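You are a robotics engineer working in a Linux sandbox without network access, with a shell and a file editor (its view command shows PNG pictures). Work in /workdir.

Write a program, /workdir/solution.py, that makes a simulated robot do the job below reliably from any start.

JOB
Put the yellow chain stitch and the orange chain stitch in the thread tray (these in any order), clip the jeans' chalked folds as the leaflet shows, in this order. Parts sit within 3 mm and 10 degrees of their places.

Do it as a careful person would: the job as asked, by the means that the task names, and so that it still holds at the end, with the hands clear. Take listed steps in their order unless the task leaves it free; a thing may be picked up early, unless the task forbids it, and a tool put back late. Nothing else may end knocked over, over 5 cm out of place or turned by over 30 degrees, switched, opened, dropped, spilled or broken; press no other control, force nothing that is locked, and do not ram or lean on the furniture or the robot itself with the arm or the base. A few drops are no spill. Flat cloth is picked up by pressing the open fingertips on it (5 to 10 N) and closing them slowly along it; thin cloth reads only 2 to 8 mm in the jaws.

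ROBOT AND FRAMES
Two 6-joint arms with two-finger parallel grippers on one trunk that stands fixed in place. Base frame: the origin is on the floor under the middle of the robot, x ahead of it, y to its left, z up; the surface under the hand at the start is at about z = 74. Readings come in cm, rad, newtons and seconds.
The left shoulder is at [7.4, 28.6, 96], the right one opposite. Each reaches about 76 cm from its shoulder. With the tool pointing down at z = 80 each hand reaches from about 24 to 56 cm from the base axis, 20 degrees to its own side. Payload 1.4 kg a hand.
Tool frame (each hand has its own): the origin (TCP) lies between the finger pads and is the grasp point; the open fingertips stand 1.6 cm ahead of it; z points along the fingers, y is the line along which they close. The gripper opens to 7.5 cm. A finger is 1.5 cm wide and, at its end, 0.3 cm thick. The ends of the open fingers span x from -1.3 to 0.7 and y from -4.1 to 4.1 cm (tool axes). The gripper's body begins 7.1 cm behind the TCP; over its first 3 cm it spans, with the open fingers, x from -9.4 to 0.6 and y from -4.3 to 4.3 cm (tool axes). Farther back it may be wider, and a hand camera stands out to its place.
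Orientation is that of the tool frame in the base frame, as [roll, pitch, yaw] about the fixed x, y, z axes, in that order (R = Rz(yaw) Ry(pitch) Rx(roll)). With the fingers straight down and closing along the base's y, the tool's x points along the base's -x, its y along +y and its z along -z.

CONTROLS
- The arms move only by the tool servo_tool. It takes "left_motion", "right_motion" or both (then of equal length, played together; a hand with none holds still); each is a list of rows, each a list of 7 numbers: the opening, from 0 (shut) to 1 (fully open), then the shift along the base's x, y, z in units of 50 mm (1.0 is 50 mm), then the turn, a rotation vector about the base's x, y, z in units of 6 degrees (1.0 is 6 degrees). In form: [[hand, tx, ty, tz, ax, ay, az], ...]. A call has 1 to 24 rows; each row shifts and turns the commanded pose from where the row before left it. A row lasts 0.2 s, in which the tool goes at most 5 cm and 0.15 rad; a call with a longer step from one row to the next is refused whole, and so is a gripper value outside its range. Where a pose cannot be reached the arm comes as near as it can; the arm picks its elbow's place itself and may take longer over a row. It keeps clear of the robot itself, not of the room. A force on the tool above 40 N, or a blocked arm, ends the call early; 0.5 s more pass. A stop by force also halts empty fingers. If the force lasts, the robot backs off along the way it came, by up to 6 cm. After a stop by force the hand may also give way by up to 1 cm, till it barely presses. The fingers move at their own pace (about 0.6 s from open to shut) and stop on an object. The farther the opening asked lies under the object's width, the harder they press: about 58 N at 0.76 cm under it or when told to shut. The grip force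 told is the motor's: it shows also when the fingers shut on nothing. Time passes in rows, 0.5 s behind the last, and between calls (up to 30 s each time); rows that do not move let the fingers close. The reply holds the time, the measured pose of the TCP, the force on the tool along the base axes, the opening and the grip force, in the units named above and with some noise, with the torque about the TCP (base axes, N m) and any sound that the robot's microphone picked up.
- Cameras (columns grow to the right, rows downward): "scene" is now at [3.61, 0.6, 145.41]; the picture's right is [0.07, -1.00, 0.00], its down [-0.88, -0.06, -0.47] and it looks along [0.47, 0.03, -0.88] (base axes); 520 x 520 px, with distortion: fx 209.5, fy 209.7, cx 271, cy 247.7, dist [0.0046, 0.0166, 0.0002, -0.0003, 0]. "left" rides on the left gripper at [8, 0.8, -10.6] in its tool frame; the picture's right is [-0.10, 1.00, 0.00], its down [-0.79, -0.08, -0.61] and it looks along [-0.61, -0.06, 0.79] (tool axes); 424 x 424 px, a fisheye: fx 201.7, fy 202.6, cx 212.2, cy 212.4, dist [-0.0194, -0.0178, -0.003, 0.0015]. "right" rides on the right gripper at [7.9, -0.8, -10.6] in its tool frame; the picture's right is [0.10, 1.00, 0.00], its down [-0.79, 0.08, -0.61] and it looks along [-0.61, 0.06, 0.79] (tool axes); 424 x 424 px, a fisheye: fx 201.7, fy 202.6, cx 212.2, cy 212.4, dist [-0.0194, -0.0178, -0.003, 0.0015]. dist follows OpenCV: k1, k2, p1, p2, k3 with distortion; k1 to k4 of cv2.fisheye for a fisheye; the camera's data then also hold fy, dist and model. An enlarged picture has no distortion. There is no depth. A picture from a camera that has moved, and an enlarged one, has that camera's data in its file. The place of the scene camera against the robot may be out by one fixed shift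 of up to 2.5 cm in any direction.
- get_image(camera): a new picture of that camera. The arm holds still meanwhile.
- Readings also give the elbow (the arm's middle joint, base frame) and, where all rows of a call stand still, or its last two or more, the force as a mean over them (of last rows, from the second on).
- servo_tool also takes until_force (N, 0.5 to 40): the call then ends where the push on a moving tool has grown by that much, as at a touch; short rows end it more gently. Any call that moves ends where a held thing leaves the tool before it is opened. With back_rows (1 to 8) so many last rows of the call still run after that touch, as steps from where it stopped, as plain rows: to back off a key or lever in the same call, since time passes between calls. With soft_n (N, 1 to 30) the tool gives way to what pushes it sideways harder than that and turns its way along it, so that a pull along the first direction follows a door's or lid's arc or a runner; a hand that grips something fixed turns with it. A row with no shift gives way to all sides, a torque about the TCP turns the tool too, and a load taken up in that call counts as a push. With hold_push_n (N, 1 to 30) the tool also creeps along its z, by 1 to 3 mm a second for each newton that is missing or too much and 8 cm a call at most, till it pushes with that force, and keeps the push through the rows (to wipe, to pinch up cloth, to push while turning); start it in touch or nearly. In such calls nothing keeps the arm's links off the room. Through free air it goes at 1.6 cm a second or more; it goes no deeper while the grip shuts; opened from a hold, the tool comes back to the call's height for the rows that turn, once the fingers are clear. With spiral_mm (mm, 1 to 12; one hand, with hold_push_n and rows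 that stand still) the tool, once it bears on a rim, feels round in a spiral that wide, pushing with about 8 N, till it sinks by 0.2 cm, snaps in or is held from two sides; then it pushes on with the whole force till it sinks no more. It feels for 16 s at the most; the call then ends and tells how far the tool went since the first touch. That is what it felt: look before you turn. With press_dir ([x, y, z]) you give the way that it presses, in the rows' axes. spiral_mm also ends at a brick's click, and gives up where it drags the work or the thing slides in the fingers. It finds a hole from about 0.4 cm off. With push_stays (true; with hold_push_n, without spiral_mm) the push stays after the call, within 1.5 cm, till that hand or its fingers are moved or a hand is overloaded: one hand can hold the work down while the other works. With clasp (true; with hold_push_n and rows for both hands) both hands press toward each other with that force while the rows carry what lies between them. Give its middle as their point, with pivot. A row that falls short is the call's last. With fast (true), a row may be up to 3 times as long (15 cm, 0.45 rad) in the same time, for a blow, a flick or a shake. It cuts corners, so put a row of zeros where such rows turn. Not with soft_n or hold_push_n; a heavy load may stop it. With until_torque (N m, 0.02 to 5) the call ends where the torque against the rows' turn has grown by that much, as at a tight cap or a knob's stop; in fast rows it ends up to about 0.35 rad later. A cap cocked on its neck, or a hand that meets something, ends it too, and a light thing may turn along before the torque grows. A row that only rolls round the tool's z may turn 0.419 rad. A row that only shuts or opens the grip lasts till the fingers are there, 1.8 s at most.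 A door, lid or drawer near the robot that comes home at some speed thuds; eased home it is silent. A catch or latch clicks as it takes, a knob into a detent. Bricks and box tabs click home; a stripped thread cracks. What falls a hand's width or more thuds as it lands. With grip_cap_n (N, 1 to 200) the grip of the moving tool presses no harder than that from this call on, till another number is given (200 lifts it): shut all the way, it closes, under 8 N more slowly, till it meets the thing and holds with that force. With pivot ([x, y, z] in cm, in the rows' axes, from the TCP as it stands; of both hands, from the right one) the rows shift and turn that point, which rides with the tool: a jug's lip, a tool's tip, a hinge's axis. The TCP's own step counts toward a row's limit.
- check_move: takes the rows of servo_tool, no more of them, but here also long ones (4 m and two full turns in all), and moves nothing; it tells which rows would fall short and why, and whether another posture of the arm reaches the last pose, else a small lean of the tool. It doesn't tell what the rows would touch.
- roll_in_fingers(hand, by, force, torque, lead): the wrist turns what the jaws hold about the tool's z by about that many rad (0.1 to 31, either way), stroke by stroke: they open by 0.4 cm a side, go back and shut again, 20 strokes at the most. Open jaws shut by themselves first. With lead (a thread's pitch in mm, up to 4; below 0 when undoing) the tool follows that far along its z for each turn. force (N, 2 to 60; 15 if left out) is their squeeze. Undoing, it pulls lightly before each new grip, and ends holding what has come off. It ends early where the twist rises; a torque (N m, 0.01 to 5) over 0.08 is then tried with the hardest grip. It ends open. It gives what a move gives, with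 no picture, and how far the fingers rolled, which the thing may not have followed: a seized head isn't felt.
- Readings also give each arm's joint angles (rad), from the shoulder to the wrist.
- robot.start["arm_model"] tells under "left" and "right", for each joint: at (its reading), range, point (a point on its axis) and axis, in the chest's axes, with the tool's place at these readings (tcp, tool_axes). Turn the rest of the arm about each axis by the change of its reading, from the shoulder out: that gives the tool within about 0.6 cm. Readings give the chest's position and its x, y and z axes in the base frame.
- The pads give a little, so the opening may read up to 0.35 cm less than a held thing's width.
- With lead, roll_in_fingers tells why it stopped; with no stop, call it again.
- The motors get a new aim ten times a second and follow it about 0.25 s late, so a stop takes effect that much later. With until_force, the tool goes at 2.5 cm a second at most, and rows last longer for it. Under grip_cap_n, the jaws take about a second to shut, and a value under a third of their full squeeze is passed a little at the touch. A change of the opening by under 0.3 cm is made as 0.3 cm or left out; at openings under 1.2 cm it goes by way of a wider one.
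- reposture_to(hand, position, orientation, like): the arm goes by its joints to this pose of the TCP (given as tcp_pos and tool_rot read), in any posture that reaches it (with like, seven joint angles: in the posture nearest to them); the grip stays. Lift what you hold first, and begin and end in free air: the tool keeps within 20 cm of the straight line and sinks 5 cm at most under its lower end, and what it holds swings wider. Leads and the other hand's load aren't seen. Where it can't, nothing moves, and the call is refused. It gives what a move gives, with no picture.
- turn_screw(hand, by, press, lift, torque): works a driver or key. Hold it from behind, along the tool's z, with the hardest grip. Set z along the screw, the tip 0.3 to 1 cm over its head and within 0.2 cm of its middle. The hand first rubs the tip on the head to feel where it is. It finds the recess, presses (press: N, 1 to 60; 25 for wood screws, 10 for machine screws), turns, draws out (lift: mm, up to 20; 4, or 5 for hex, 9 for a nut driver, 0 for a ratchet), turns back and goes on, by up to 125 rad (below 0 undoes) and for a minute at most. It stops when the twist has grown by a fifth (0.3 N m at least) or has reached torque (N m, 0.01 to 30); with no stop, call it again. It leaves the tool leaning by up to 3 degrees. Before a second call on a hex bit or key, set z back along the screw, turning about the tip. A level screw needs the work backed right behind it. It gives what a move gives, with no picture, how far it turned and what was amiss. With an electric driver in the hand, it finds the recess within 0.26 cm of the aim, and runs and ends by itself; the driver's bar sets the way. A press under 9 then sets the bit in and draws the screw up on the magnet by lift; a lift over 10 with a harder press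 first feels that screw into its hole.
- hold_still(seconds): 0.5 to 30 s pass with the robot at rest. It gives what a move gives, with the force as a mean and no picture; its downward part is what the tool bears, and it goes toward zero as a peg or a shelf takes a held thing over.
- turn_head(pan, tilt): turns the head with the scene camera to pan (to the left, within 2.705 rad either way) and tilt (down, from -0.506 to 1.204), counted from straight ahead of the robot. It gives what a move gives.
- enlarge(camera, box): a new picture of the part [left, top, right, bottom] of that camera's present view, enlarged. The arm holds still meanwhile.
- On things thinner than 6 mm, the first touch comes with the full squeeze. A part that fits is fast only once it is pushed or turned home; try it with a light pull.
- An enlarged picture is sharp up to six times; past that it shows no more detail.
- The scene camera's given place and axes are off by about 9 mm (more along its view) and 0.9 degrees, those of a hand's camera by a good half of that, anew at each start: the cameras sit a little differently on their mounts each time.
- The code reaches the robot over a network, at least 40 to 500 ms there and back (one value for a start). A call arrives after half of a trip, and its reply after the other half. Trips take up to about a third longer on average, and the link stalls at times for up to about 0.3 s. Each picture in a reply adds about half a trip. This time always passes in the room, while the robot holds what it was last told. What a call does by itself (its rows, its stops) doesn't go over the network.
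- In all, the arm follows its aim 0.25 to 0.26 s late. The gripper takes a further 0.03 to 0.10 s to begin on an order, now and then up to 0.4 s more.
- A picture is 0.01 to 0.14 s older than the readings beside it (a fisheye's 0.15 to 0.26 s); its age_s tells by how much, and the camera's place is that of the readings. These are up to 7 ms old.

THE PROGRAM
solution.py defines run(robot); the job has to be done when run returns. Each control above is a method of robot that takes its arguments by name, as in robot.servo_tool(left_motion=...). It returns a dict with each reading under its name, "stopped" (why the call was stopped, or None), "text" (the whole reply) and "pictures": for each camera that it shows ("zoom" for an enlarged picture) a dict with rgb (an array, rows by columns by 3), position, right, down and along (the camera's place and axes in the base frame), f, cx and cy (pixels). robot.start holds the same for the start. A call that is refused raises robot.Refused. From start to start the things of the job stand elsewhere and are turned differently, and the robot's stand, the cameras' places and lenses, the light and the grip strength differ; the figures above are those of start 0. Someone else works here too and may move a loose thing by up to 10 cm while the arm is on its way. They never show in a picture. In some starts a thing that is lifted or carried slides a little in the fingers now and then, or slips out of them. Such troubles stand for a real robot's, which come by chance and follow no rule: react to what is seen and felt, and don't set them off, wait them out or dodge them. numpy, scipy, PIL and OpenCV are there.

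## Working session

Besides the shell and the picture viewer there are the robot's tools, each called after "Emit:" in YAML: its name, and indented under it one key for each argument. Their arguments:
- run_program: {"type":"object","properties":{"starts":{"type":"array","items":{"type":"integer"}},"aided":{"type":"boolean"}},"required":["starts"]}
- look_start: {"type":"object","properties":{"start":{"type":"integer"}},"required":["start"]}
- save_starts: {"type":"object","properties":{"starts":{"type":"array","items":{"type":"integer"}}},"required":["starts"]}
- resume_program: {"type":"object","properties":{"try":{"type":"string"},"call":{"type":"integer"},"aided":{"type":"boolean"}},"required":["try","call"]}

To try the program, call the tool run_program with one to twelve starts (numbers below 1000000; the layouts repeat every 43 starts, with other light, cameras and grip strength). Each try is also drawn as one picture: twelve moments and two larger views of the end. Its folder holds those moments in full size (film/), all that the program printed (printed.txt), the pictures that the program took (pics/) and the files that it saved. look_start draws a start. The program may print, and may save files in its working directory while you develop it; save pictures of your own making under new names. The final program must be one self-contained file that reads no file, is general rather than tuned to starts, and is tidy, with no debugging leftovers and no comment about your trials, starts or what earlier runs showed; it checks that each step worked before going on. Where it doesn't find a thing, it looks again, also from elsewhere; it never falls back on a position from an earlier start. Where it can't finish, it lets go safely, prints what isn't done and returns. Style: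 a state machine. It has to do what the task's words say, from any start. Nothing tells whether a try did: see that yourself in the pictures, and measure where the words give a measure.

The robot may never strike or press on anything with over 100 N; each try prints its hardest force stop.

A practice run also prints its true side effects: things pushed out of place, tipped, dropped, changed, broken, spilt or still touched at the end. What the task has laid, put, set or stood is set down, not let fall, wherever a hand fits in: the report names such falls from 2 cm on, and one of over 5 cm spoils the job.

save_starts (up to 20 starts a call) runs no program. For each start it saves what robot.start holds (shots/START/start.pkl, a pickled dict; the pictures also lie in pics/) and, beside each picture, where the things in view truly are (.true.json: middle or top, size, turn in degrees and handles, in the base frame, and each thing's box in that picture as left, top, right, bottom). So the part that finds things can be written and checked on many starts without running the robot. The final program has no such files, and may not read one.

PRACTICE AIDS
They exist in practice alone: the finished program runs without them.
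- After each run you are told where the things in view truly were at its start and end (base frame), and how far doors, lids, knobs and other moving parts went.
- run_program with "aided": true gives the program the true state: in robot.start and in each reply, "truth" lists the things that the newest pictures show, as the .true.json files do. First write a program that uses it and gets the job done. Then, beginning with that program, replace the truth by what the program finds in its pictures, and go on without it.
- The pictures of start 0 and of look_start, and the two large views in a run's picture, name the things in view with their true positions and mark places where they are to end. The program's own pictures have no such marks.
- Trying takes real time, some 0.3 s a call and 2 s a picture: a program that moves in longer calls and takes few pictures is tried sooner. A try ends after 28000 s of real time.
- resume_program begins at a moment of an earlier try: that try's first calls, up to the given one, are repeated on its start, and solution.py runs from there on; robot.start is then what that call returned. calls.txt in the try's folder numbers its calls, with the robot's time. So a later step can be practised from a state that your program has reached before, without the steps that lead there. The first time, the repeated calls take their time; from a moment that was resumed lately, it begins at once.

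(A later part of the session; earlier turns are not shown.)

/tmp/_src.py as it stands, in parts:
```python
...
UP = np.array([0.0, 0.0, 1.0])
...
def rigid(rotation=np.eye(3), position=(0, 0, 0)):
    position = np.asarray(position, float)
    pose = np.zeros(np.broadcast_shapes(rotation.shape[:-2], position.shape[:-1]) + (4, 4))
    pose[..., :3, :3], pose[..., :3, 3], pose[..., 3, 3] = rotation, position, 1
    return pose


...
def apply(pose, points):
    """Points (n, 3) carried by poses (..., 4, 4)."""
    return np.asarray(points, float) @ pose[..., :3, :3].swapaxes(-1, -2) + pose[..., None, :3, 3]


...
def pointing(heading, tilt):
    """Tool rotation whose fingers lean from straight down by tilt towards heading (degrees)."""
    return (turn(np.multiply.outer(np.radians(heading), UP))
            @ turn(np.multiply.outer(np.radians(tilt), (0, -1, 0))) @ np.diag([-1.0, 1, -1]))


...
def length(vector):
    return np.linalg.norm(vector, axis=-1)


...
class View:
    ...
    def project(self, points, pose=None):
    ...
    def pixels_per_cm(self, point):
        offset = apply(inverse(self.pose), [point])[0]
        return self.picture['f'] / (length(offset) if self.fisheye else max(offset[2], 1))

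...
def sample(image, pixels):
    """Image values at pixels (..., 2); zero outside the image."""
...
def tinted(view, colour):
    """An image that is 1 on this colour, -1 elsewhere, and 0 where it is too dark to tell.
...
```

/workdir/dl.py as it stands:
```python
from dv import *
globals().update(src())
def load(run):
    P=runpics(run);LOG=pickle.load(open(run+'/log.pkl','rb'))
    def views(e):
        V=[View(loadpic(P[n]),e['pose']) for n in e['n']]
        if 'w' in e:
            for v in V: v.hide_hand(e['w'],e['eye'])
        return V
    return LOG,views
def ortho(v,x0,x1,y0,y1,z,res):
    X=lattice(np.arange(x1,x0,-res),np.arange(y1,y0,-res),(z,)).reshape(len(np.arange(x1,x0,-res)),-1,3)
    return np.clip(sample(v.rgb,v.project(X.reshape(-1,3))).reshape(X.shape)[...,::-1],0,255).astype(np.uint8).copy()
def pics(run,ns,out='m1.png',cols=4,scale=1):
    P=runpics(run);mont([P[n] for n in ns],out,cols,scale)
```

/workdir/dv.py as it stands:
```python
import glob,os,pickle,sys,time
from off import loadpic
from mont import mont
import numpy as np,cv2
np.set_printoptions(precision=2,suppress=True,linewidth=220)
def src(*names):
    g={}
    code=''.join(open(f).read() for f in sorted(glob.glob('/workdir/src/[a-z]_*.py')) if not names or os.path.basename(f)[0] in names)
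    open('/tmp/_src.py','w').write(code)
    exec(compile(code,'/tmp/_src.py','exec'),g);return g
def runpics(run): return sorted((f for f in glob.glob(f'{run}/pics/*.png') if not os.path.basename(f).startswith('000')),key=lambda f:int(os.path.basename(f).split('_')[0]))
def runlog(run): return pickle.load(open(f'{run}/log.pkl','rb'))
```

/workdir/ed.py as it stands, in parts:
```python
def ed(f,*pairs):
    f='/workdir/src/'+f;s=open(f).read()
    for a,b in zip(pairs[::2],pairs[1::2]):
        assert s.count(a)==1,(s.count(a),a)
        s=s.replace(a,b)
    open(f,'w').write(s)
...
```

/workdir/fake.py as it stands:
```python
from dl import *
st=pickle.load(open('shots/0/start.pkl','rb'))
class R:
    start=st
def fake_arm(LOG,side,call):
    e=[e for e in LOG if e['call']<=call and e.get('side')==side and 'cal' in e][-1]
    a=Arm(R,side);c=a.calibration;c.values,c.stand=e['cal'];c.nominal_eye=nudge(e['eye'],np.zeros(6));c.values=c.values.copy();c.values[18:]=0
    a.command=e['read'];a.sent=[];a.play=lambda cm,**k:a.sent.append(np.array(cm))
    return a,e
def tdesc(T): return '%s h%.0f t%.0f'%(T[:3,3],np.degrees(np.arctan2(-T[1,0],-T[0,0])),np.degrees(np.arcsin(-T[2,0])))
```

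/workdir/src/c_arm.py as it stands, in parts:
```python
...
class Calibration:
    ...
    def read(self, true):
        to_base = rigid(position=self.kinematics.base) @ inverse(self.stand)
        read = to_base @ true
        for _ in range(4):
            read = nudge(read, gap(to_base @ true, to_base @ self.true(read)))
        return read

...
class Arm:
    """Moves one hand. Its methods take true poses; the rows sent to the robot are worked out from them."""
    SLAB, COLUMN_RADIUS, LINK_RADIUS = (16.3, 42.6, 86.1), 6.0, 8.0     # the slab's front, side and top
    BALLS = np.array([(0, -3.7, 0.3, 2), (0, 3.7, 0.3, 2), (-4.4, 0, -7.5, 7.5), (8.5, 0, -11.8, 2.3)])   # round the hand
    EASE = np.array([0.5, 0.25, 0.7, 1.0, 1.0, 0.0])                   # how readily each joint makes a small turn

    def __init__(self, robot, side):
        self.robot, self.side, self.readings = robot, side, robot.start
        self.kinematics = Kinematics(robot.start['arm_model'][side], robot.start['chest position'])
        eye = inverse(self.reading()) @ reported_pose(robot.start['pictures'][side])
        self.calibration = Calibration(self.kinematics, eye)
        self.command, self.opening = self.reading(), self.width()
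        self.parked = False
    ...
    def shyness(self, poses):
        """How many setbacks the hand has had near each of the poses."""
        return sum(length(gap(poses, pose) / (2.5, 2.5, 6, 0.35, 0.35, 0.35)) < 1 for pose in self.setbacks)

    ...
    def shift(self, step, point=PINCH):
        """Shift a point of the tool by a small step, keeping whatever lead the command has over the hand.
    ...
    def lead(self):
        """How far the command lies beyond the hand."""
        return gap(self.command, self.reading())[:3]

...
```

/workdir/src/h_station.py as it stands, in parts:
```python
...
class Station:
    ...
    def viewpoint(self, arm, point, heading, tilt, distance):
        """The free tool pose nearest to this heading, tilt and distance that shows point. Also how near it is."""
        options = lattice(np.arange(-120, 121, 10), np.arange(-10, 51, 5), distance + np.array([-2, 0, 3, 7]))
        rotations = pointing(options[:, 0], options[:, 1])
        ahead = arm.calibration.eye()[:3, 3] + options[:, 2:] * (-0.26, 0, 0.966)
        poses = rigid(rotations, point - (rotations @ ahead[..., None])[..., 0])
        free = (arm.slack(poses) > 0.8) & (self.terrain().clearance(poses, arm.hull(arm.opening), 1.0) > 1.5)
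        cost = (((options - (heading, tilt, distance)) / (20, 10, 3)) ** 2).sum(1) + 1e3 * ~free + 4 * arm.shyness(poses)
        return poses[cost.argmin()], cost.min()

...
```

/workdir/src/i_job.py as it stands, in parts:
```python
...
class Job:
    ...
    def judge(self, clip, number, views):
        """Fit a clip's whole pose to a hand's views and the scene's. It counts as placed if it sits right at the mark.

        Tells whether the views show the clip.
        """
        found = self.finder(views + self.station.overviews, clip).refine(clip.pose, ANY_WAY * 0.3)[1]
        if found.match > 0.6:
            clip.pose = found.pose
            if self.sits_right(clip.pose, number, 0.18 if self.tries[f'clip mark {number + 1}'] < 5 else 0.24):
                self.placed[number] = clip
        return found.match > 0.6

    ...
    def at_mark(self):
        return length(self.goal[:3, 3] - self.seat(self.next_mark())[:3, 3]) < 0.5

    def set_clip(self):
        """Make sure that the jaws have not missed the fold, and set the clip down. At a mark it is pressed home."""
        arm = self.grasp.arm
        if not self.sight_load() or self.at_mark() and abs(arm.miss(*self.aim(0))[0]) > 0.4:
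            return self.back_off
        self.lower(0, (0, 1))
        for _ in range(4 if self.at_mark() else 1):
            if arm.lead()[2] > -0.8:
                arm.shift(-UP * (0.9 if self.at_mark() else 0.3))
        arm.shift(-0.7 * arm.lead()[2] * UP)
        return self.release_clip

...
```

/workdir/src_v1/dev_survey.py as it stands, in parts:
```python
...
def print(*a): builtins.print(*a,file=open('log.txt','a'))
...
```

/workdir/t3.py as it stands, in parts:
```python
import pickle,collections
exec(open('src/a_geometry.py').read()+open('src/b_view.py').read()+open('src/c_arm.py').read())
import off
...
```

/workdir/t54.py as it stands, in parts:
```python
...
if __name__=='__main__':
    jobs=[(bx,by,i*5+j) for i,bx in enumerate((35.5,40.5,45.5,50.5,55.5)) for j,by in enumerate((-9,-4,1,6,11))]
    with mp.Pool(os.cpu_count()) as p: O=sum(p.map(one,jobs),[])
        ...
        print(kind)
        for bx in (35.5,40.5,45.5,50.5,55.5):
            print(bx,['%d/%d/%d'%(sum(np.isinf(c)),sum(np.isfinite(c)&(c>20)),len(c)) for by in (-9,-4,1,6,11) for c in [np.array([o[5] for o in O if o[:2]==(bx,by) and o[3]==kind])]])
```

```bash
cd /workdir && cat > t61.py <<'EOF'
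from dl import *
out=[]
for run,call in (('runs/033_start135',535),('runs/033_start66',481),('runs/031_start68',594)):
    LOG,views=load(run);e=[e for e in LOG if e['call']<=call and len(e['n'])==3 and 'side' not in e][-1];h=[e for e in LOG if e['call']<=call and 'side' in e][-1]
    row=[]
    for v in (views(e)[1],views(h)[1]):
        c=v.project([(-7.8,7.3,79.5)])[0].astype(int);s=int(v.pixels_per_cm(np.array((-7.8,7.3,79.5)))*3)
        sl=np.s_[max(c[1]-s,0):c[1]+s,max(c[0]-s,0):c[0]+s]
        row+=[cv2.resize(v.rgb[sl].astype(np.uint8)[...,::-1],(300,300),interpolation=cv2.INTER_NEAREST),cv2.resize(np.dstack([np.uint8(tinted(v,'green')[sl]*127+127)]*3),(300,300),interpolation=cv2.INTER_NEAREST)]
        if len(row)==2:
            for p in ((-8.35,7.3,78.3),(-8.35,7.7,79.6),(-8.35,7.3,80.9),(-7.8,7.3,81.3),(-9.5,5,77.7)): print(run,p,sample(v.rgb,v.project([p]))[0])
    out.append(np.hstack(row))
cv2.imwrite('m1.png',np.vstack(out))
EOF
python t61.py
```

```text
runs/033_start135 (-8.35, 7.3, 78.3) [39.39 52.63 61.01]
runs/033_start135 (-8.35, 7.7, 79.6) [ 89.45 103.76 120.11]
runs/033_start135 (-8.35, 7.3, 80.9) [ 77.04  96.65 112.97]
runs/033_start135 (-7.8, 7.3, 81.3) [ 91.36 148.89 130.55]
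runs/033_start135 (-9.5, 5, 77.7) [138.44 154.59 200.12]
runs/033_start66 (-8.35, 7.3, 78.3) [38.   50.62 44.88]
runs/033_start66 (-8.35, 7.7, 79.6) [45.47 58.28 55.59]
runs/033_start66 (-8.35, 7.3, 80.9) [35.77 62.94 40.69]
runs/033_start66 (-7.8, 7.3, 81.3) [ 97.17 188.54 107.07]
runs/033_start66 (-9.5, 5, 77.7) [141.03 143.33 167.5 ]
runs/031_start68 (-8.35, 7.3, 78.3) [39.25 60.12 56.62]
runs/031_start68 (-8.35, 7.7, 79.6) [40.39 63.66 58.17]
runs/031_start68 (-8.35, 7.3, 80.9) [38.73 80.32 54.75]
runs/031_start68 (-7.8, 7.3, 81.3) [ 91.45 203.   124.73]
runs/031_start68 (-9.5, 5, 77.7) [157.45 165.5  211.84]
```

View /workdir/m1.png

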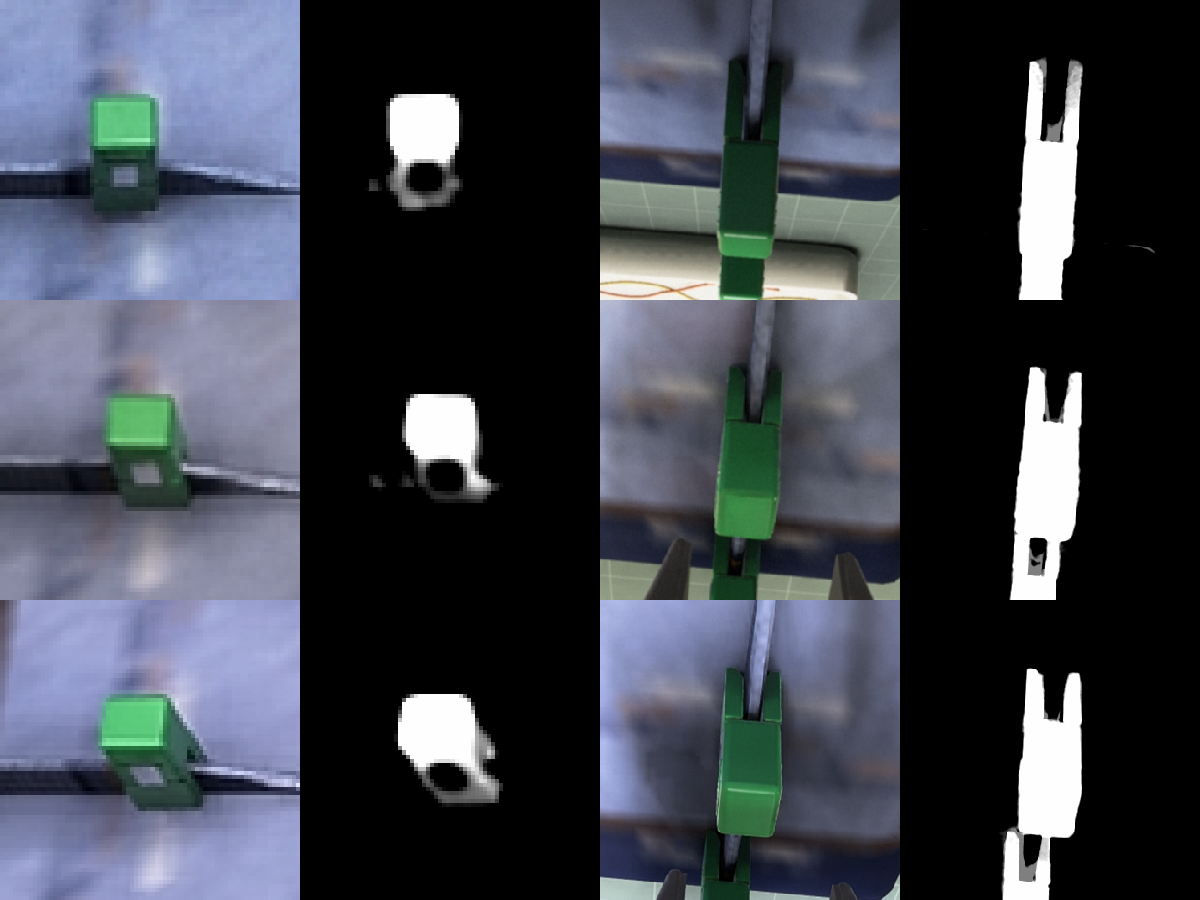

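```bash
cd /workdir && python - <<'EOF'
from ed import *
ed('i_job.py','''        if found.match > 0.6:
            clip.pose = found.pose
''','''        if found.match > 0.5:
            clip.pose = found.pose
''','return found.match > 0.6','return found.match > 0.5',
'''            if arm.lead()[2] > -0.8:
                arm.shift(-UP * (0.9 if self.at_mark() else 0.3))
''','''            if arm.lead()[2] > -0.55:
                arm.shift(-UP * (0.45 if self.at_mark() else 0.3))
''')
ed('c_arm.py','''    SLAB, COLUMN_RADIUS, LINK_RADIUS = (16.3, 42.6, 86.1), 6.0, 8.0     # the slab's front, side and top
    BALLS = np.array([(0, -3.7, 0.3, 2), (0, 3.7, 0.3, 2), (-4.4, 0, -7.5, 7.5), (8.5, 0, -11.8, 2.3)])   # round the hand
''','''    SLAB = (16.6, 43.0, 86.5)                     # front, side and top of the slab that carries the arms
    COLUMN_RADIUS, LINK_RADIUS = 6.6, 8.0
    BALLS = np.array([(0, -3.7, 0.3, 2), (0, 3.7, 0.3, 2), (-4.4, 0, -7.5, 7.5),      # middles and radii of balls
                      (8.5, 0, -11.8, 2.3)])                                          # that enclose the hand
''','''    EASE = np.array([0.5, 0.25, 0.7, 1.0, 1.0, 0.0])                   # how''','''    EASE = np.array([0.5, 0.25, 0.7, 1.0, 1.0, 0.0])      # how''')
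ed('h_station.py','''        cost = (((options - (heading, tilt, distance)) / (20, 10, 3)) ** 2).sum(1) + 1e3 * ~free + 4 * arm.shyness(poses)
''','''        cost = length((options - (heading, tilt, distance)) / (20, 10, 3)) ** 2 + 4 * arm.shyness(poses) + 1e3 * ~free
''')
EOF
cat > t62.py <<'EOF'
from fake import *
LOG,views=load('runs/033_start62');a,e=fake_arm(LOG,'right',492)
def T(p,h,t): return rigid(pointing(h,t),p)
for z in (78.45,80,81.95,84):
    g=T((-13.81,-32.97,z),-25,0);r=a.calibration.read(g);c=apply(r,a.BALLS[:,:3])
    print(z,tdesc(r),(length(np.maximum(np.abs(c)-a.SLAB,0))-a.BALLS[:,3]),length((c-a.kinematics.base)[:,:2])-a.COLUMN_RADIUS-a.BALLS[:,3])
EOF
python t62.py; sed -i 's/enumerate((35.5,40.5,45.5,50.5,55.5)) for j/enumerate(BX) for j/; s/for bx in (35.5,40.5,45.5,50.5,55.5):/for bx in BX:/; s/^CAL=\[\]/CAL=[];BX=(35.5,)/' t54.py; OMP_NUM_THREADS=1 python t54.py
```

```text
78.45 [ 21.53 -31.79  78.39] h-26 t-4 [1.33 4.5  1.93 1.9 ] [6.23 8.56 6.25 0.02]
80 [ 21.58 -31.79  79.98] h-26 t-4 [1.37 4.54 1.99 3.48] [6.27 8.6  6.29 0.05]
81.95 [ 21.62 -31.8   81.97] h-26 t-4 [1.41 4.59 2.38 5.46] [6.32 8.64 6.33 0.08]
84 [ 21.65 -31.8   84.06] h-26 t-3 [1.45 4.62 3.16 7.55] [6.35 8.68 6.36 0.11]
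stand
35.5 ['0/0/29', '0/0/33', '0/0/29', '0/0/32', '0/0/35']
edge
35.5 ['0/0/40', '0/3/40', '2/3/40', '3/0/40', '3/2/40']
lie
35.5 ['0/0/24', '0/4/27', '0/0/29', '0/3/27', '0/0/27']
```

```bash
cd /workdir && ls && cat build.sh && wc -l src/*.py && cat /tmp/x.py
```

```text
all.pkl
am.py
ba0.pkl
ba0.py
body.py
build.sh
cal0.py
dl.py
dv.py
ed.py
fake.py
fit0.py
kin.py
layouts.pkl
lib0.py
lib1.py
m1.png
m2.png
m_l.png
m_r.png
m_scene.png
mont.py
off.py
ov.py
pics
resid.py
runs
runs_004_start0.pkl
runs_004_start0_b.pkl
runs_004_start3.pkl
runs_004_start3_b.pkl
shots
solution.py
src
src_v1
start0
summ.py
t1.py
t10.py
t11.py
t12.py
t13.py
t14.py
t15.py
t16.py
t17.py
t18.py
t19.py
t2.py
t20.py
t21.py
t22.py
t23.py
t3.py
t30.py
t31.py
t32.py
t33.py
t34.py
t35.py
t36.py
t37.py
t38.py
t39.py
t4.py
t40.py
t41.py
t42.py
t5.py
t50.py
t51.py
t52.py
t53.py
t54.py
t55.py
t56.py
t57.py
t58.py
t59.py
t6.py
t60.py
t61.py
t62.py
t7.py
t8.py
t9.py
th0.pkl
th0.txt
th3.pkl
#!/bin/bash
# build.sh [extra dev lines]  |  build.sh final
cd /workdir
if [ "$1" = final ]; then cat src/[a-z]_*.py > solution.py; else cat src/[a-z]_*.py src/dev_wrap.py > solution.py; echo -e "$1" >> solution.py; fi
python -c "import solution" && wc -l solution.py
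   135 src/a_geometry.py
   256 src/b_view.py
   319 src/c_arm.py
    70 src/d_terrain.py
    83 src/dev_survey.py
   101 src/dev_wrap.py
   166 src/e_clips.py
    99 src/f_threads.py
   142 src/g_plan.py
   178 src/h_station.py
   492 src/i_job.py
  2041 total
DEV.stop=lambda j,n:j.tries['get the threads into the tray']>14 or DEV.spy.calls>1200
DEV.verbose=True
import os
def setup(job):
    log('cwd',os.getcwd())
DEV.setup=setup
```

```bash
cd /workdir && ./build.sh final && sed -n 1,720p solution.py
```

```text
1857 solution.py
"""Pull two chain stitches out of a pair of jeans, lay them in the tray, then clip the chalked folds.

Lengths are in cm. Poses are 4x4 matrices in the board frame: x and y count from the middle of
the board (+y towards the tray), z from the floor. The board's printed grid and the jeans' marks
locate every picture, and these located pictures calibrate the arms as the job goes on.
"""
import copy
import itertools
from collections import Counter, namedtuple

import cv2
import numpy as np
from scipy.ndimage import gaussian_filter1d, maximum_filter1d, minimum_filter1d
from scipy.optimize import least_squares
from scipy.sparse.csgraph import connected_components
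from scipy.spatial.distance import cdist
from scipy.spatial.transform import Rotation

# ---------------------------------------------------------------- shapes of the things

TABLE_Z, MAT_Z, JEANS_Z = 74.0, 74.9, 77.7
WALL_Y = -64.0
MAT_HALF = (16.5, 36.5)
GRID_PITCH = (1.946, 1.974)
RACKS = ((12.0, -25.0), (9.0, -32.0))             # half length along x, y
RACK_TOP = 76.1
TRAY_Y, TRAY_HALF, TRAY_FLOOR, TRAY_RIM = 30.0, (13.1, 6.0), 75.3, 77.1
JEANS_SIDE = ((0, -9.3), (2.5, -18), (15, -18), (15.3, -4), (15, 3), (13.5, 11), (13.4, 15))
JEANS_SHAPE = JEANS_SIDE + tuple((-x, y) for x, y in JEANS_SIDE[:0:-1])
FOLDS = ((0.0, -8.0, 14.3, 79.6), (7.8, 4.0, 14.3, 78.9), (-7.8, 4.0, 14.3, 78.9))   # x, y from, y to, top
SEAM_X, SEAM_END = 1.1, 10.65                     # where the chain stitches leave their seams
STRAND_CELL = 0.25
THREAD_LENGTH, THREAD_OPENING = 26.0, 2.2
CLIP_SIZE = {'red': np.array([1.5, 1.1, 4.6]), 'green': np.array([1.3, 1.1, 3.6])}   # along slot, across, up
JAW_LENGTH = {'red': 2.1, 'green': 1.5}
MARKS = {'red': [(0.0, 12.0 - 4.21 * k) for k in range(5)],
         'green': [(x, y) for x in (7.8, -7.8) for y in (12.2, 7.3)]}

FINGER_PROFILE = ((1.6, 0.25), (-0.4, 0.65), (-2.4, 1.4), (-5.4, 2.9), (-7.1, 2.9))   # tool z, thickness
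FINGER_FRONT = 0.65                               # tool x of the fingers' edge that faces the camera
FINGERTIPS = [(FINGER_FRONT, 0, FINGER_PROFILE[0][0])]
PINCH = np.array([0.0, 0.0, 0.95])                # where the fingers hold a thing, in the tool frame
FULL_OPENING, PAD_GIVE = 7.5, 0.06
UP = np.array([0.0, 0.0, 1.0])
RANDOM = np.random.default_rng(0)


# ---------------------------------------------------------------- poses

def turn(vector):
    """Rotation matrices for rotation vectors of any batch shape."""
    vector = np.asarray(vector, float)
    return Rotation.from_rotvec(vector.reshape(-1, 3).copy()).as_matrix().reshape(vector.shape + (3,))


def rigid(rotation=np.eye(3), position=(0, 0, 0)):
    position = np.asarray(position, float)
    pose = np.zeros(np.broadcast_shapes(rotation.shape[:-2], position.shape[:-1]) + (4, 4))
    pose[..., :3, :3], pose[..., :3, 3], pose[..., 3, 3] = rotation, position, 1
    return pose


def planar(place):
    """Poses for places (x, y, yaw)."""
    place = np.asarray(place, float)
    return rigid(turn(place * UP), place * (1, 1, 0))


def inverse(pose):
    return np.linalg.inv(pose)


def apply(pose, points):
    """Points (n, 3) carried by poses (..., 4, 4)."""
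    return np.asarray(points, float) @ pose[..., :3, :3].swapaxes(-1, -2) + pose[..., None, :3, 3]


def nudge(pose, step):
    """The pose shifted by step[:3] and turned about its own origin by step[3:]."""
    step = np.asarray(step, float)
    return rigid(turn(step[..., 3:]) @ pose[..., :3, :3], pose[..., :3, 3] + step[..., :3])


def gap(goal, pose):
    """The step that nudges pose onto goal."""
    rotation = goal[..., :3, :3] @ pose[..., :3, :3].swapaxes(-1, -2)
    vector = Rotation.from_matrix(rotation.reshape(-1, 3, 3)).as_rotvec().reshape(rotation.shape[:-1])
    return np.concatenate([goal[..., :3, 3] - pose[..., :3, 3], vector], -1)


def raised(pose, height):
    return rigid(position=np.multiply.outer(height, UP)) @ pose


def pointing(heading, tilt):
    """Tool rotation whose fingers lean from straight down by tilt towards heading (degrees)."""
    return (turn(np.multiply.outer(np.radians(heading), UP))
            @ turn(np.multiply.outer(np.radians(tilt), (0, -1, 0))) @ np.diag([-1.0, 1, -1]))


def dot(a, b):
    return (a * b).sum(-1)


def length(vector):
    return np.linalg.norm(vector, axis=-1)


def lattice(*axes):
    return np.stack(np.meshgrid(*axes, indexing='ij'), -1).reshape(-1, len(axes)).astype(float)


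def corners(half):
    return lattice(*[(-h, h) for h in half])


def box_points(size):
    """The corners and the middles of the edges and faces of a box."""
    return lattice(*np.linspace(-0.5, 0.5, 3) * size[:, None])


def hand_parts(opening):
    """Point clouds (tool frame) of the hand's convex parts that the hand's camera can see."""
    depths, thickness = np.array(FINGER_PROFILE[::-1]).T
    parts = []
    for side in (-1, 1):
        for levels in ((1.6, 1.0, 0.3, -0.4), (-0.4, -1.4, -2.4), (-2.4, -3.9, -5.4, -7.1)):
            parts.append(np.array([
                (x, side * (opening / 2 + y), z) for z in levels
                for x in np.linspace(FINGER_FRONT, z - 1.85, 2 + int((1.6 - z) * 0.7))
                for y in (0, np.interp(z, depths, thickness))]))
    parts.append(lattice(np.linspace(-9.4, 0.6, 6), np.linspace(-4.5, 4.5, 7), (-7.1, -10.1)))
    parts.append(lattice((-8.5, -4.4, -0.3), (-4, 0, 4), (-10.1, -15, -20, -25)))
    return parts


# ---------------------------------------------------------------- pictures and where they were taken

class View:
    """A picture with its lens and the camera's pose."""

    def __init__(self, picture, pose):
        self.picture, self.pose = picture, pose
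        self.rgb = picture['rgb'].astype(np.float32)
        self.log = np.log(cv2.GaussianBlur(self.rgb, (0, 0), 0.7) + 10)
        self.fisheye = picture.get('model') == 'fisheye'
        self.centre = np.array([picture['cx'], picture['cy']]) - 0.5
        self.clear = np.ones(self.rgb.shape[:2], np.float32)        # 1 where the picture shows the room
        if self.fisheye:
            self.clear[length(np.indices(self.clear.shape).T - self.centre) > len(self.clear) / 2 - 6] = 0

    def project(self, points, pose=None):
        x, y, z = np.moveaxis(apply(inverse(self.pose if pose is None else pose), points), -1, 0)
        lens = self.picture
        if self.fisheye:
            radius = np.hypot(x, y) + 1e-9
            angle = np.arctan2(radius, z)
            bend = np.polyval([*lens['dist'][::-1], 1], np.minimum(angle, 1.2) ** 2)
            scale = angle * bend / radius
        else:
            scale = 1 / np.maximum(z, 0.1)
        return np.stack([lens['f'] * x * scale, lens.get('fy', lens['f']) * y * scale], -1) + self.centre

    def pixels_per_cm(self, point):
        offset = apply(inverse(self.pose), [point])[0]
        return self.picture['f'] / (length(offset) if self.fisheye else max(offset[2], 1))

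    def hit(self, pixels, terrain, heights):
        """Where the rays through pixels of an enlarged picture meet a height map."""
        rays = np.c_[pixels - self.centre, np.full(len(pixels), self.picture['f'])] @ self.pose[:3, :3].T
        levels = np.arange(80, TABLE_Z - 0.1, -0.08)
        path = self.pose[:3, 3] + rays[:, None] * ((levels - self.pose[2, 3]) / np.minimum(rays[:, 2:], -1))[..., None]
        return path[np.arange(len(path)), (levels <= terrain.height(heights, path) + 0.1).argmax(1)]

    def paint(self, image, points, value, pose=None):
        """Fill the outline of a convex body."""
        pixels = np.clip(self.project(points, pose), -2000, 2000)
        cv2.fillConvexPoly(image, cv2.convexHull(np.round(pixels * 8).astype(np.int32)), value, shift=3)

    def footprint(self, points):
        """An image that is 1 within the outline of those points that lie ahead of the camera."""
        image, ahead = np.zeros_like(self.clear), apply(inverse(self.pose), points)[:, 2] > 1
        if ahead.any():
            self.paint(image, points[ahead], 1)
        return image

    def hide_hand(self, opening, eye):
        for part in hand_parts(opening):
            self.paint(self.clear, part, 0, eye)
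        self.clear = cv2.erode(self.clear, np.ones((5, 5)), borderValue=0)

    def without(self, bodies):
        """A copy of the view in which whatever lies behind these convex bodies does not count."""
        view = copy.copy(self)
        view.clear = self.clear * np.prod([1 - self.footprint(points) for points in bodies], 0, np.float32)
        return view

    def shows(self, points, pose=None):
        return sample(self.clear, self.project(points, pose)) > 0.99


def sample(image, pixels):
    """Image values at pixels (..., 2); zero outside the image."""
    count = pixels.size // 2
    flat = np.zeros((count // 1024 + 1, 1024, 2), np.float32)
    flat.reshape(-1, 2)[:count] = np.clip(pixels, -1e4, 1e4).reshape(-1, 2)
    values = cv2.remap(image, flat, None, cv2.INTER_LINEAR).reshape((-1,) + image.shape[2:])
    return values[:count].reshape(pixels.shape[:-1] + image.shape[2:])


def reported_pose(picture):
    axes = np.array([picture['right'], picture['down'], picture['along']], float).T
    return rigid(Rotation.from_matrix(axes).as_matrix(), picture['position'])


def along(segments, z, spacing):
    """Points on level segments, and the normals to their right."""
    points, normals = [], []
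    for a, b in np.array(segments, float):
        count = max(1, round(length(b - a) / spacing))
        points += [(*(a + (b - a) * (k + 0.5) / count), z) for k in range(count)]
        normals += [np.array([b[1] - a[1], a[0] - b[0], 0]) / length(b - a)] * count
    return np.array(points), np.array(normals)


def ring(polygon):
    return list(zip(polygon, polygon[1:] + polygon[:1]))


def rectangle(half_x, half_y, x=0.0, y=0.0):
    return [(x + half_x, y - half_y), (x + half_x, y + half_y), (x - half_x, y + half_y), (x - half_x, y - half_y)]


BRIGHT, RED, BLUE = np.full(3, 1 / 3), np.array([1.0, 0, 0]), np.array([-0.5, -0.5, 1])

# Outlines for a rough search: points, normals, and the colour that grows along the normals.
Outline = namedtuple('Outline', 'points normals colour')
OUTLINES = (Outline(*along(ring(rectangle(*MAT_HALF)), MAT_Z, 2.5), BRIGHT * 2),
            Outline(*along(ring(JEANS_SHAPE), MAT_Z + 1.4, 2.5), BLUE * -6))

# Lines for the exact fit: a step grows along the normal, a ridge is a bright line; width in cm.
Lines = namedtuple('Lines', 'points normals colour is_ridge width contrast on_jeans')
RIM_SIDES, RIM_ENDS = (Lines(*along(ring(rectangle(*MAT_HALF))[k::2], MAT_Z, 0.5), RED, False, 0.03, 0.04, False)
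                       for k in (0, 1))
GRID = Lines(*along([((k * GRID_PITCH[0], -35.5), (k * GRID_PITCH[0], 35.5)) for k in range(-8, 9)]
                    + [((-15.5, k * GRID_PITCH[1]), (15.5, k * GRID_PITCH[1])) for k in range(-18, 19)], MAT_Z, 0.5),
             BRIGHT, True, 0.05, 0.008, False)
WAISTBAND = Lines(*along([((a, 11.26), (b, 11.26)) for a, b in ((-12, -9), (-6.8, -2), (2, 6.8), (9, 12))],
                         JEANS_Z - 0.05, 0.15), BRIGHT, False, 0.2, 0.04, True)
CHALK = Lines(*along([((a, y), (a + 1.2, y)) for a in (-3, 1.8) for y in (12.0, 3.47, -0.53)], JEANS_Z - 0.05, 0.1),
              BRIGHT, True, 0.35, 0.03, True)
LINES = (GRID, RIM_SIDES, RIM_ENDS, WAISTBAND, CHALK)


def search(score, spread, batch=400):
    """Cross-entropy search for the best scoring parameters, which lie about spread from zero."""
    mean, covariance = np.zeros(len(spread)), np.diag(np.square(spread))
    for count in [3 * batch] + [batch] * (3 + int(1.4 * len(spread))):
        draws = RANDOM.multivariate_normal(mean, covariance, count)
        best = draws[np.argsort(score(draws) - length(draws / spread) ** 2)[-6 - batch // 16:]]
        mean, covariance = best.mean(0), 0.3 * covariance + np.cov(best.T)
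    return mean


def search_outlines(view, poses_for, spread):
    """Search for the parameters whose camera pose best fits the outlines of the mat and the jeans.

    Returns the parameters, and the mean contrast across the outlines that are in sight (1 at best).
    """
    def contrast(poses):
        total, seen = 0, 0
        for (points, normals, _), image in zip(OUTLINES, images):
            for reach in (0.7, 1.5, 3.0):
                inner, outer = (sample(image, view.project(points + normals * d, poses)) for d in (-reach, reach))
                valid = inner[..., 1] * outer[..., 1] > 0.99
                total = total + (np.tanh(outer[..., 0] - inner[..., 0]) * valid).sum(-1)
                seen = seen + valid.sum(-1)
        return total, seen

    images = [np.dstack([view.log @ outline.colour, view.clear]).astype(np.float32) for outline in OUTLINES]
    mean = search(lambda draws: contrast(poses_for(draws))[0], spread)
    total, seen = contrast(poses_for(mean))
    return mean, total / max(seen, 60)


def unobstructed(view, lines, tray):
    """Which points of the lines the camera should see."""
    visible, camera = view.shows(lines.points), view.pose[:3, 3]
    if not lines.on_jeans:
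        for share in (0.1, 0.6):
            ray = lines.points + (camera - lines.points) * share * (JEANS_Z - MAT_Z) / (camera[2] - MAT_Z)
            visible &= (np.abs(ray[:, :2] - (0, -1.5)) > (15.3, 16.6)).any(1)
            visible &= (np.abs(apply(inverse(tray), ray)[:, :2]) > TRAY_HALF).any(1)
    return visible


Sighting = namedtuple('Sighting', 'view lines points pixels normals scale weights sought')


def find_lines(view, lines, tray, reach):
    """Look across each visible line point, reach cm to both sides, for the line itself."""
    visible = unobstructed(view, lines, tray)
    points, normals = lines.points[visible], lines.normals[visible]
    pixels = view.project(points)
    tangent = view.project(points + 0.01 * np.cross(UP, normals)) - pixels
    tangent /= length(tangent)[:, None] + 1e-12
    across = tangent[:, ::-1] * (-1, 1)
    scale = dot(view.project(points + 0.01 * normals) - pixels, across) * 100
    across *= (np.sign(scale) * np.maximum(0.5, np.abs(scale) * lines.width / 3))[:, None]
    scale = np.abs(scale)
    samples = np.maximum(3, reach * scale / length(across))
    offsets = np.arange(-int(samples.max(initial=3)) - 8, int(samples.max(initial=3)) + 9)
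    tracks = pixels[:, None] + offsets[:, None] * across[:, None]
    colours = sum(sample(view.rgb, tracks + k * tangent[:, None]) for k in (-2, -1, 0, 1, 2)) / 5 + 8
    profile = np.log(colours @ lines.colour)
    if lines.is_ridge:
        response = gaussian_filter1d(profile, 1.5, 1) - gaussian_filter1d(profile, 5, 1)
    else:
        response = gaussian_filter1d(profile, 2, 1, order=1)
    usable = minimum_filter1d(sample(view.clear, tracks), 9, 1) > 0.99
    if lines is GRID and len(points):
        tint = colours / colours.mean(2, keepdims=True)
        usable &= maximum_filter1d(length(tint - np.median(tint[:, len(offsets) // 2], 0)), 13, 1) < 0.2
        usable &= maximum_filter1d(profile, 17, 1) - minimum_filter1d(profile, 17, 1) < 0.5
< truncated lines 326-438 >
...tion(lean), carpus, wrist, wrist)
        axes = np.broadcast_arrays(UP, sideways, sideways, sideways, swivel, z)
        return angles, np.stack(points, -2), np.stack(axes, -2), longest - span

    def slack(self, tool):
        """Distance to the nearest limit of reach, roughly in cm; negative where out of reach."""
        angles, _, _, stretch = self.solve(tool)
        room = np.minimum(angles - self.limits[:, 0], self.limits[:, 1] - angles)[..., [0, 1, 3, 4, 5]].min(-1)
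        return np.minimum(np.minimum(stretch, 15 * room), 15 * (self.limits[2, 1] - angles[..., 2]))

    def forward(self, angles):
        """The tool's pose for these angles, each kept within its range."""
        tool, known, points, axes = self.reference
        return self.swing(tool, points, axes, np.clip(angles, *self.limits.T) - known)

    def within_reach(self, tool):
        return np.where(self.slack(tool)[..., None, None] > 0, tool, self.forward(self.solve(tool)[0]))

    @staticmethod
    def swing(tool, points, axes, change):
        """The tool's pose once the joints have turned by change."""
        rotations = turn(axes * change[..., None])
        joints = rigid(rotations, points - (rotations @ points[..., None])[..., 0])
        for k in range(5, -1, -1):
            tool = joints[..., k, :, :] @ tool
        return tool


class Calibration:
    """Maps the poses that the motors read to true poses in the board frame.

    The unknowns are the joints' offsets, their sag per cm of the hand's lever, the stand of the arm
    and the seat of the camera. What they leave unexplained in the last picture is applied near it.
    """
    SPREAD = np.repeat([0.05, 0.0006, 2.5, 0.5, 0.004, 0.015, 0.8, 0.01], [6, 6, 2, 1, 2, 1, 3, 3])
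    PLAY = np.repeat([0.1, 0.004], 3)             # scatter of a single pose about the model

    def __init__(self, kinematics, nominal_eye):
        self.kinematics, self.nominal_eye = kinematics, nominal_eye
        self.tips = None                          # the fingertips' place in the camera's frame
        self.reset(np.eye(4))

    def reset(self, board):
        self.stand = inverse(board) @ rigid(position=self.kinematics.base)
        self.values, self.covariance = np.zeros(24), np.eye(24)
        self.sightings, self.last, self.rest = [], np.eye(4), np.zeros(6)

    def eye(self, values=None):
        return nudge(self.nominal_eye, (self.values if values is None else values)[18:])

    def model(self, read, values):
        _, points, axes, _ = self.kinematics.solve(read)
        lever = dot(np.cross(UP, apply(read, [(-3.5, 0, -11)]) - points), axes)
        tool = self.kinematics.swing(read, points, axes, values[:6] + values[6:12] * lever)
        return nudge(self.stand, values[12:18]) @ rigid(position=-self.kinematics.base) @ tool

    def true(self, read):
        distance = length(gap(read, self.last) / np.repeat([12, 0.5], 3))
        return nudge(self.model(read, self.values), np.multiply.outer(np.exp(-distance ** 2), self.rest))

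    def read(self, true):
        to_base = rigid(position=self.kinematics.base) @ inverse(self.stand)
        read = to_base @ true
        for _ in range(4):
            read = nudge(read, gap(to_base @ true, to_base @ self.true(read)))
        return read

    def uncertainty(self, read):
        """Standard deviation of the camera's pose that the model gives for this reading."""
        poses = np.array([self.model(read, values) @ self.eye(values)
                          for values in self.values + 1e-3 * np.eye(25, 24) * self.SPREAD])
        slopes = gap(poses[:24], poses[24]).T * 1e3
        return np.hypot(np.sqrt(np.diag(slopes @ self.covariance @ slopes.T)), 1.5 * self.PLAY)

    def learn(self, read, fix):
        covariance = np.linalg.inv(fix.information + np.diag((100 * self.PLAY) ** -2)) + np.diag(self.PLAY ** 2)
        self.sightings.append((read, fix.pose, np.linalg.inv(np.linalg.cholesky(covariance))))
        reads, cameras, whitening = map(np.array, zip(*self.sightings))

        def misfit(scaled):
            values = scaled * self.SPREAD
            errors = (whitening @ gap(cameras, self.model(reads, values) @ self.eye(values))[..., None])[..., 0]
            errors /= (1 + dot(errors, errors)[:, None] / 16) ** 0.25
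            tips = [] if self.tips is None else (apply(inverse(self.eye(values)), FINGERTIPS)[0] - self.tips) / 0.02
            return np.r_[errors.ravel(), tips, scaled]

        result = least_squares(misfit, self.values / self.SPREAD, max_nfev=8)
        self.values, self.covariance = result.x * self.SPREAD, np.linalg.inv(result.jac.T @ result.jac)
        self.last, self.rest = read, gap(fix.pose @ inverse(self.eye()), self.model(read, self.values))


def straight(start, goal, pace=1.0, turning_pace=0.1):
    """Poses along a straight move, at most a pace (cm, rad) apart; the start itself is left out."""
    step = gap(goal, start)
    count = max(1, int(np.ceil(max(length(step[:3]) / pace, length(step[3:]) / turning_pace))))
    return nudge(start, np.linspace(0, 1, count + 1)[1:, None] * step)


class Blocked(Exception):
    """A move did not get where it was meant to."""


class Arm:
    """Moves one hand. Its methods take true poses; the rows sent to the robot are worked out from them."""
    SLAB = (16.6, 43.0, 86.5)                     # front, side and top of the slab that carries the arms
    COLUMN_RADIUS, LINK_RADIUS = 6.6, 8.0
    BALLS = np.array([(0, -3.7, 0.3, 2), (0, 3.7, 0.3, 2), (-4.4, 0, -7.5, 7.5),      # middles and radii of balls
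                      (8.5, 0, -11.8, 2.3)])                                          # that enclose the hand
    EASE = np.array([0.5, 0.25, 0.7, 1.0, 1.0, 0.0])      # how readily each joint makes a small turn

    def __init__(self, robot, side):
        self.robot, self.side, self.readings = robot, side, robot.start
        self.kinematics = Kinematics(robot.start['arm_model'][side], robot.start['chest position'])
        eye = inverse(self.reading()) @ reported_pose(robot.start['pictures'][side])
        self.calibration = Calibration(self.kinematics, eye)
        self.command, self.opening = self.reading(), self.width()
        self.parked = False
        self.setbacks = []                        # tool poses at which something went wrong

    def reading(self):
        rotation = Rotation.from_euler('xyz', self.readings[self.side + '_tool_rot']).as_matrix()
        return rigid(rotation, self.readings[self.side + '_tcp_pos'])

    def width(self):
        return self.readings[self.side + '_grip_width']

    def pose(self):
        return self.calibration.true(self.reading())

    def joints(self, read, true):
        """Where shoulder, elbow and the wrist's two joints are, given the tool's poses as read and in truth."""
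        return apply(true @ inverse(read), self.kinematics.solve(read)[1][..., 1:5, :])

    def room(self, read, true):
        """How far the hand keeps from the arm's column and the slab under it, and the links from the wall."""
        centres = apply(read, self.BALLS[:, :3])
        from_slab = length(np.maximum(np.abs(centres) - self.SLAB, 0))
        from_column = length((centres - self.kinematics.base)[..., :2]) - self.COLUMN_RADIUS
        from_body = (np.minimum(from_slab, from_column) - self.BALLS[:, 3]).min(-1)
        return np.minimum(from_body, self.joints(read, true)[..., 1].min(-1) - self.LINK_RADIUS - WALL_Y)

    def slack(self, poses):
        read = self.calibration.read(poses)
        return np.minimum(self.kinematics.slack(read), self.room(read, poses))

    def shyness(self, poses):
        """How many setbacks the hand has had near each of the poses."""
        return sum(length(gap(poses, pose) / (2.5, 2.5, 6, 0.35, 0.35, 0.35)) < 1 for pose in self.setbacks)

    def parts(self, opening):
        """Point clouds (tool frame) of the hand's convex parts, its camera and the camera's stalk."""
        eye = self.calibration.eye()
        camera = apply(eye, lattice((-1.8, 0, 1.8), (-1.8, 0, 1.8), (-2.5, 0.5)))
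        stalk = np.linspace(eye[:3, 3], (0, 0, -13), 6)[:, None] + lattice((0,), (-0.8, 0.8), (-0.8, 0.8))
        return [*hand_parts(opening), camera, stalk.reshape(-1, 3)]

    def hull(self, opening):
        return np.vstack(self.parts(opening))

    def bodies(self):
        """Point clouds of all the arm's convex parts, as it stands."""
        joints = self.joints(self.reading(), self.pose())[:, None] + corners((3.5, 3.5, 3.5))
        links = map(np.vstack, zip(joints, joints[1:]))
        return [*links, *(apply(self.pose(), part) for part in self.parts(self.width()))]

    def play(self, commands, **options):
        """Send commanded poses, one a row. Raises Blocked where the arm stops or stays far behind."""
        self.parked = False
        commands = [pose for a, b in zip([self.command, *commands], commands) for pose in straight(a, b, 4.5, 0.14)]
        for first in range(0, len(commands), 24):
            chunk = np.array([self.command, *commands[first:first + 24]])
            steps = gap(chunk[1:], chunk[:-1]) / np.repeat([5, np.radians(6)], 3)
            rows = [[min(self.opening / FULL_OPENING, 1.0), *map(float, step)] for step in steps]
            self.readings = self.robot.servo_tool(**{self.side + '_motion': rows}, **options)
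            self.command = chunk[-1]
            lag = gap(self.command, self.reading())
            if self.readings['stopped'] or length(lag[:3]) > 2.5 or length(lag[3:]) > 0.15:
                reason = self.readings['stopped'] or 'the hand stayed behind'
                self.setbacks.append(self.calibration.true(commands[-1]))
                self.rest()
                raise Blocked(reason)

    def grip(self, opening, **options):
        self.opening = opening
        self.play([self.command] * 2, **options)

    def rest(self, seconds=0.5):
        """Wait until the hand has come to rest. Later moves count from where it is then."""
        for _ in range(8):
            before = self.reading()
            self.readings = self.robot.hold_still(seconds=seconds)
            if length(gap(self.reading(), before)[:3]) < 0.02:
                break
        self.command = self.reading()

    def glide(self, *goals, pace=1.0):
        """Move in straight lines through the goals, pace cm a row."""
        path = [self.command]
        for goal in goals:
            path += list(straight(path[-1], self.calibration.read(goal), pace))
        self.play(self.kinematics.within_reach(np.array(path[1:] + path[-1:])))

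    def shift(self, step, point=PINCH):
        """Shift a point of the tool by a small step, keeping whatever lead the command has over the hand.

        Sideways, the joints near the hand do most of it: the shoulder would stick and throw the hand off.
        """
        _, points, axes, _ = self.kinematics.solve(self.command)
        levers = np.cross(axes, apply(self.command, [point]) - points).T * self.EASE
        change = self.EASE * (np.linalg.pinv(levers) @ (step * (1, 1, 0) @ self.calibration.stand[:3, :3]))
        goal = raised(self.kinematics.swing(self.command, points, axes, change), step[2])
        self.play([*straight(self.command, goal), goal])

    def miss(self, goal, point):
        """How far a point of the tool is from where it would be at the goal."""
        return (apply(goal, [point]) - apply(self.pose(), [point]))[0]

    def lead(self):
        """How far the command lies beyond the hand."""
        return gap(self.command, self.reading())[:3]

    def strains(self):
        """Whether the command leads the hand by more than the joints' friction explains."""
        return length(self.lead()[:2]) > 0.8 or not -1.0 < self.lead()[2] < 1.4

    def settle(self, goal, point=PINCH):
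        """Lead the command past the goal until friction lets a point of the tool arrive."""
        step = gap(self.calibration.read(goal), self.reading())
        if length(step[3:]) > 0.03:
            self.play([nudge(self.command, step)] * 2)
        for _ in range(5):
            miss = self.miss(goal, point)
            if length(miss * (1, 1, 0.6)) < 0.14 or self.strains():
                break
            self.shift(np.clip(0.85 * miss, -0.5, 0.5), point)

    def leaning(self, position, heading):
        """The most upright tool pose at position, with this heading, that is well within reach."""
        tilts = np.arange(-25, 46, 2.5)
        poses = rigid(pointing(heading, tilts), position)
        return poses[(np.abs(tilts - 5) - 50 * np.minimum(self.slack(poses), 1.5)).argmin()]

    def arc(self, start, goal):
        """Commands for a swing by the joints that sags no lower than the straight line."""
        first, last = self.kinematics.solve(np.array([start, goal]))[0]
        share = np.linspace(0, 1, 41)[:, None]
        path = self.kinematics.forward(first + share * (last - first))
        steps = gap(path[1:], path[:-1])
        count = 2 + int(60 * max(length(steps[:, :3]).max() / 3.6, length(steps[:, 3:]).max() / 0.12))
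        share = np.linspace(0, 1, count + 1)[1:, None]
        share = share ** 2 * (3 - 2 * share)
        path = self.kinematics.forward(first + share * (last - first))
        floor = start[2, 3] + share[:, 0] * (goal[2, 3] - start[2, 3])
        return self.kinematics.within_reach(raised(path, np.maximum(0, floor - path[:, 2, 3])))

    def travel(self, goal, clearance):
        """Go up, across and down to goal, no higher than needed. clearance rates a path of true poses."""
        start, goal = self.command, self.kinematics.within_reach(self.calibration.read(goal))
        routes = []
        for level in min(start[2, 3], goal[2, 3]) + np.arange(0, 30):
            a, b = (self.kinematics.within_reach(raised(pose, max(0, level - pose[2, 3]))) for pose in (start, goal))
            read = np.array([a, *self.arc(a, b)])
            true = self.calibration.true(read)
            routes.append((min(clearance(true) - 1.2, self.room(read, true).min() + 0.3), a, read[1:], b))
            if routes[-1][0] > 0:
                break
        _, a, across, b = max(routes, key=lambda route: route[0])
        path = list(across)
        if length(gap(a, start)) > 0.01:
            path = [*self.kinematics.within_reach(straight(start, a, 1.5)), a] + path
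        if length(gap(b, goal)) > 0.01:
            path += [b, *self.kinematics.within_reach(straight(b, goal, 1.5))]
        self.play(path + [goal])


# ---------------------------------------------------------------- what stands in the way

class Terrain:
    """Height maps of the table: ground is what a clip stands on, solid is all that a hand must clear."""
    CELL, CORNER, SHAPE = 0.25, np.array([-80.0, -100.0]), (560, 800)

    def __init__(self, tray, jeans, clips):
        self.ground = np.full(self.SHAPE, TABLE_Z, np.float32)
        self.fill(self.ground, rectangle(MAT_HALF[0] + 0.5, MAT_HALF[1] + 0.5), MAT_Z)
```

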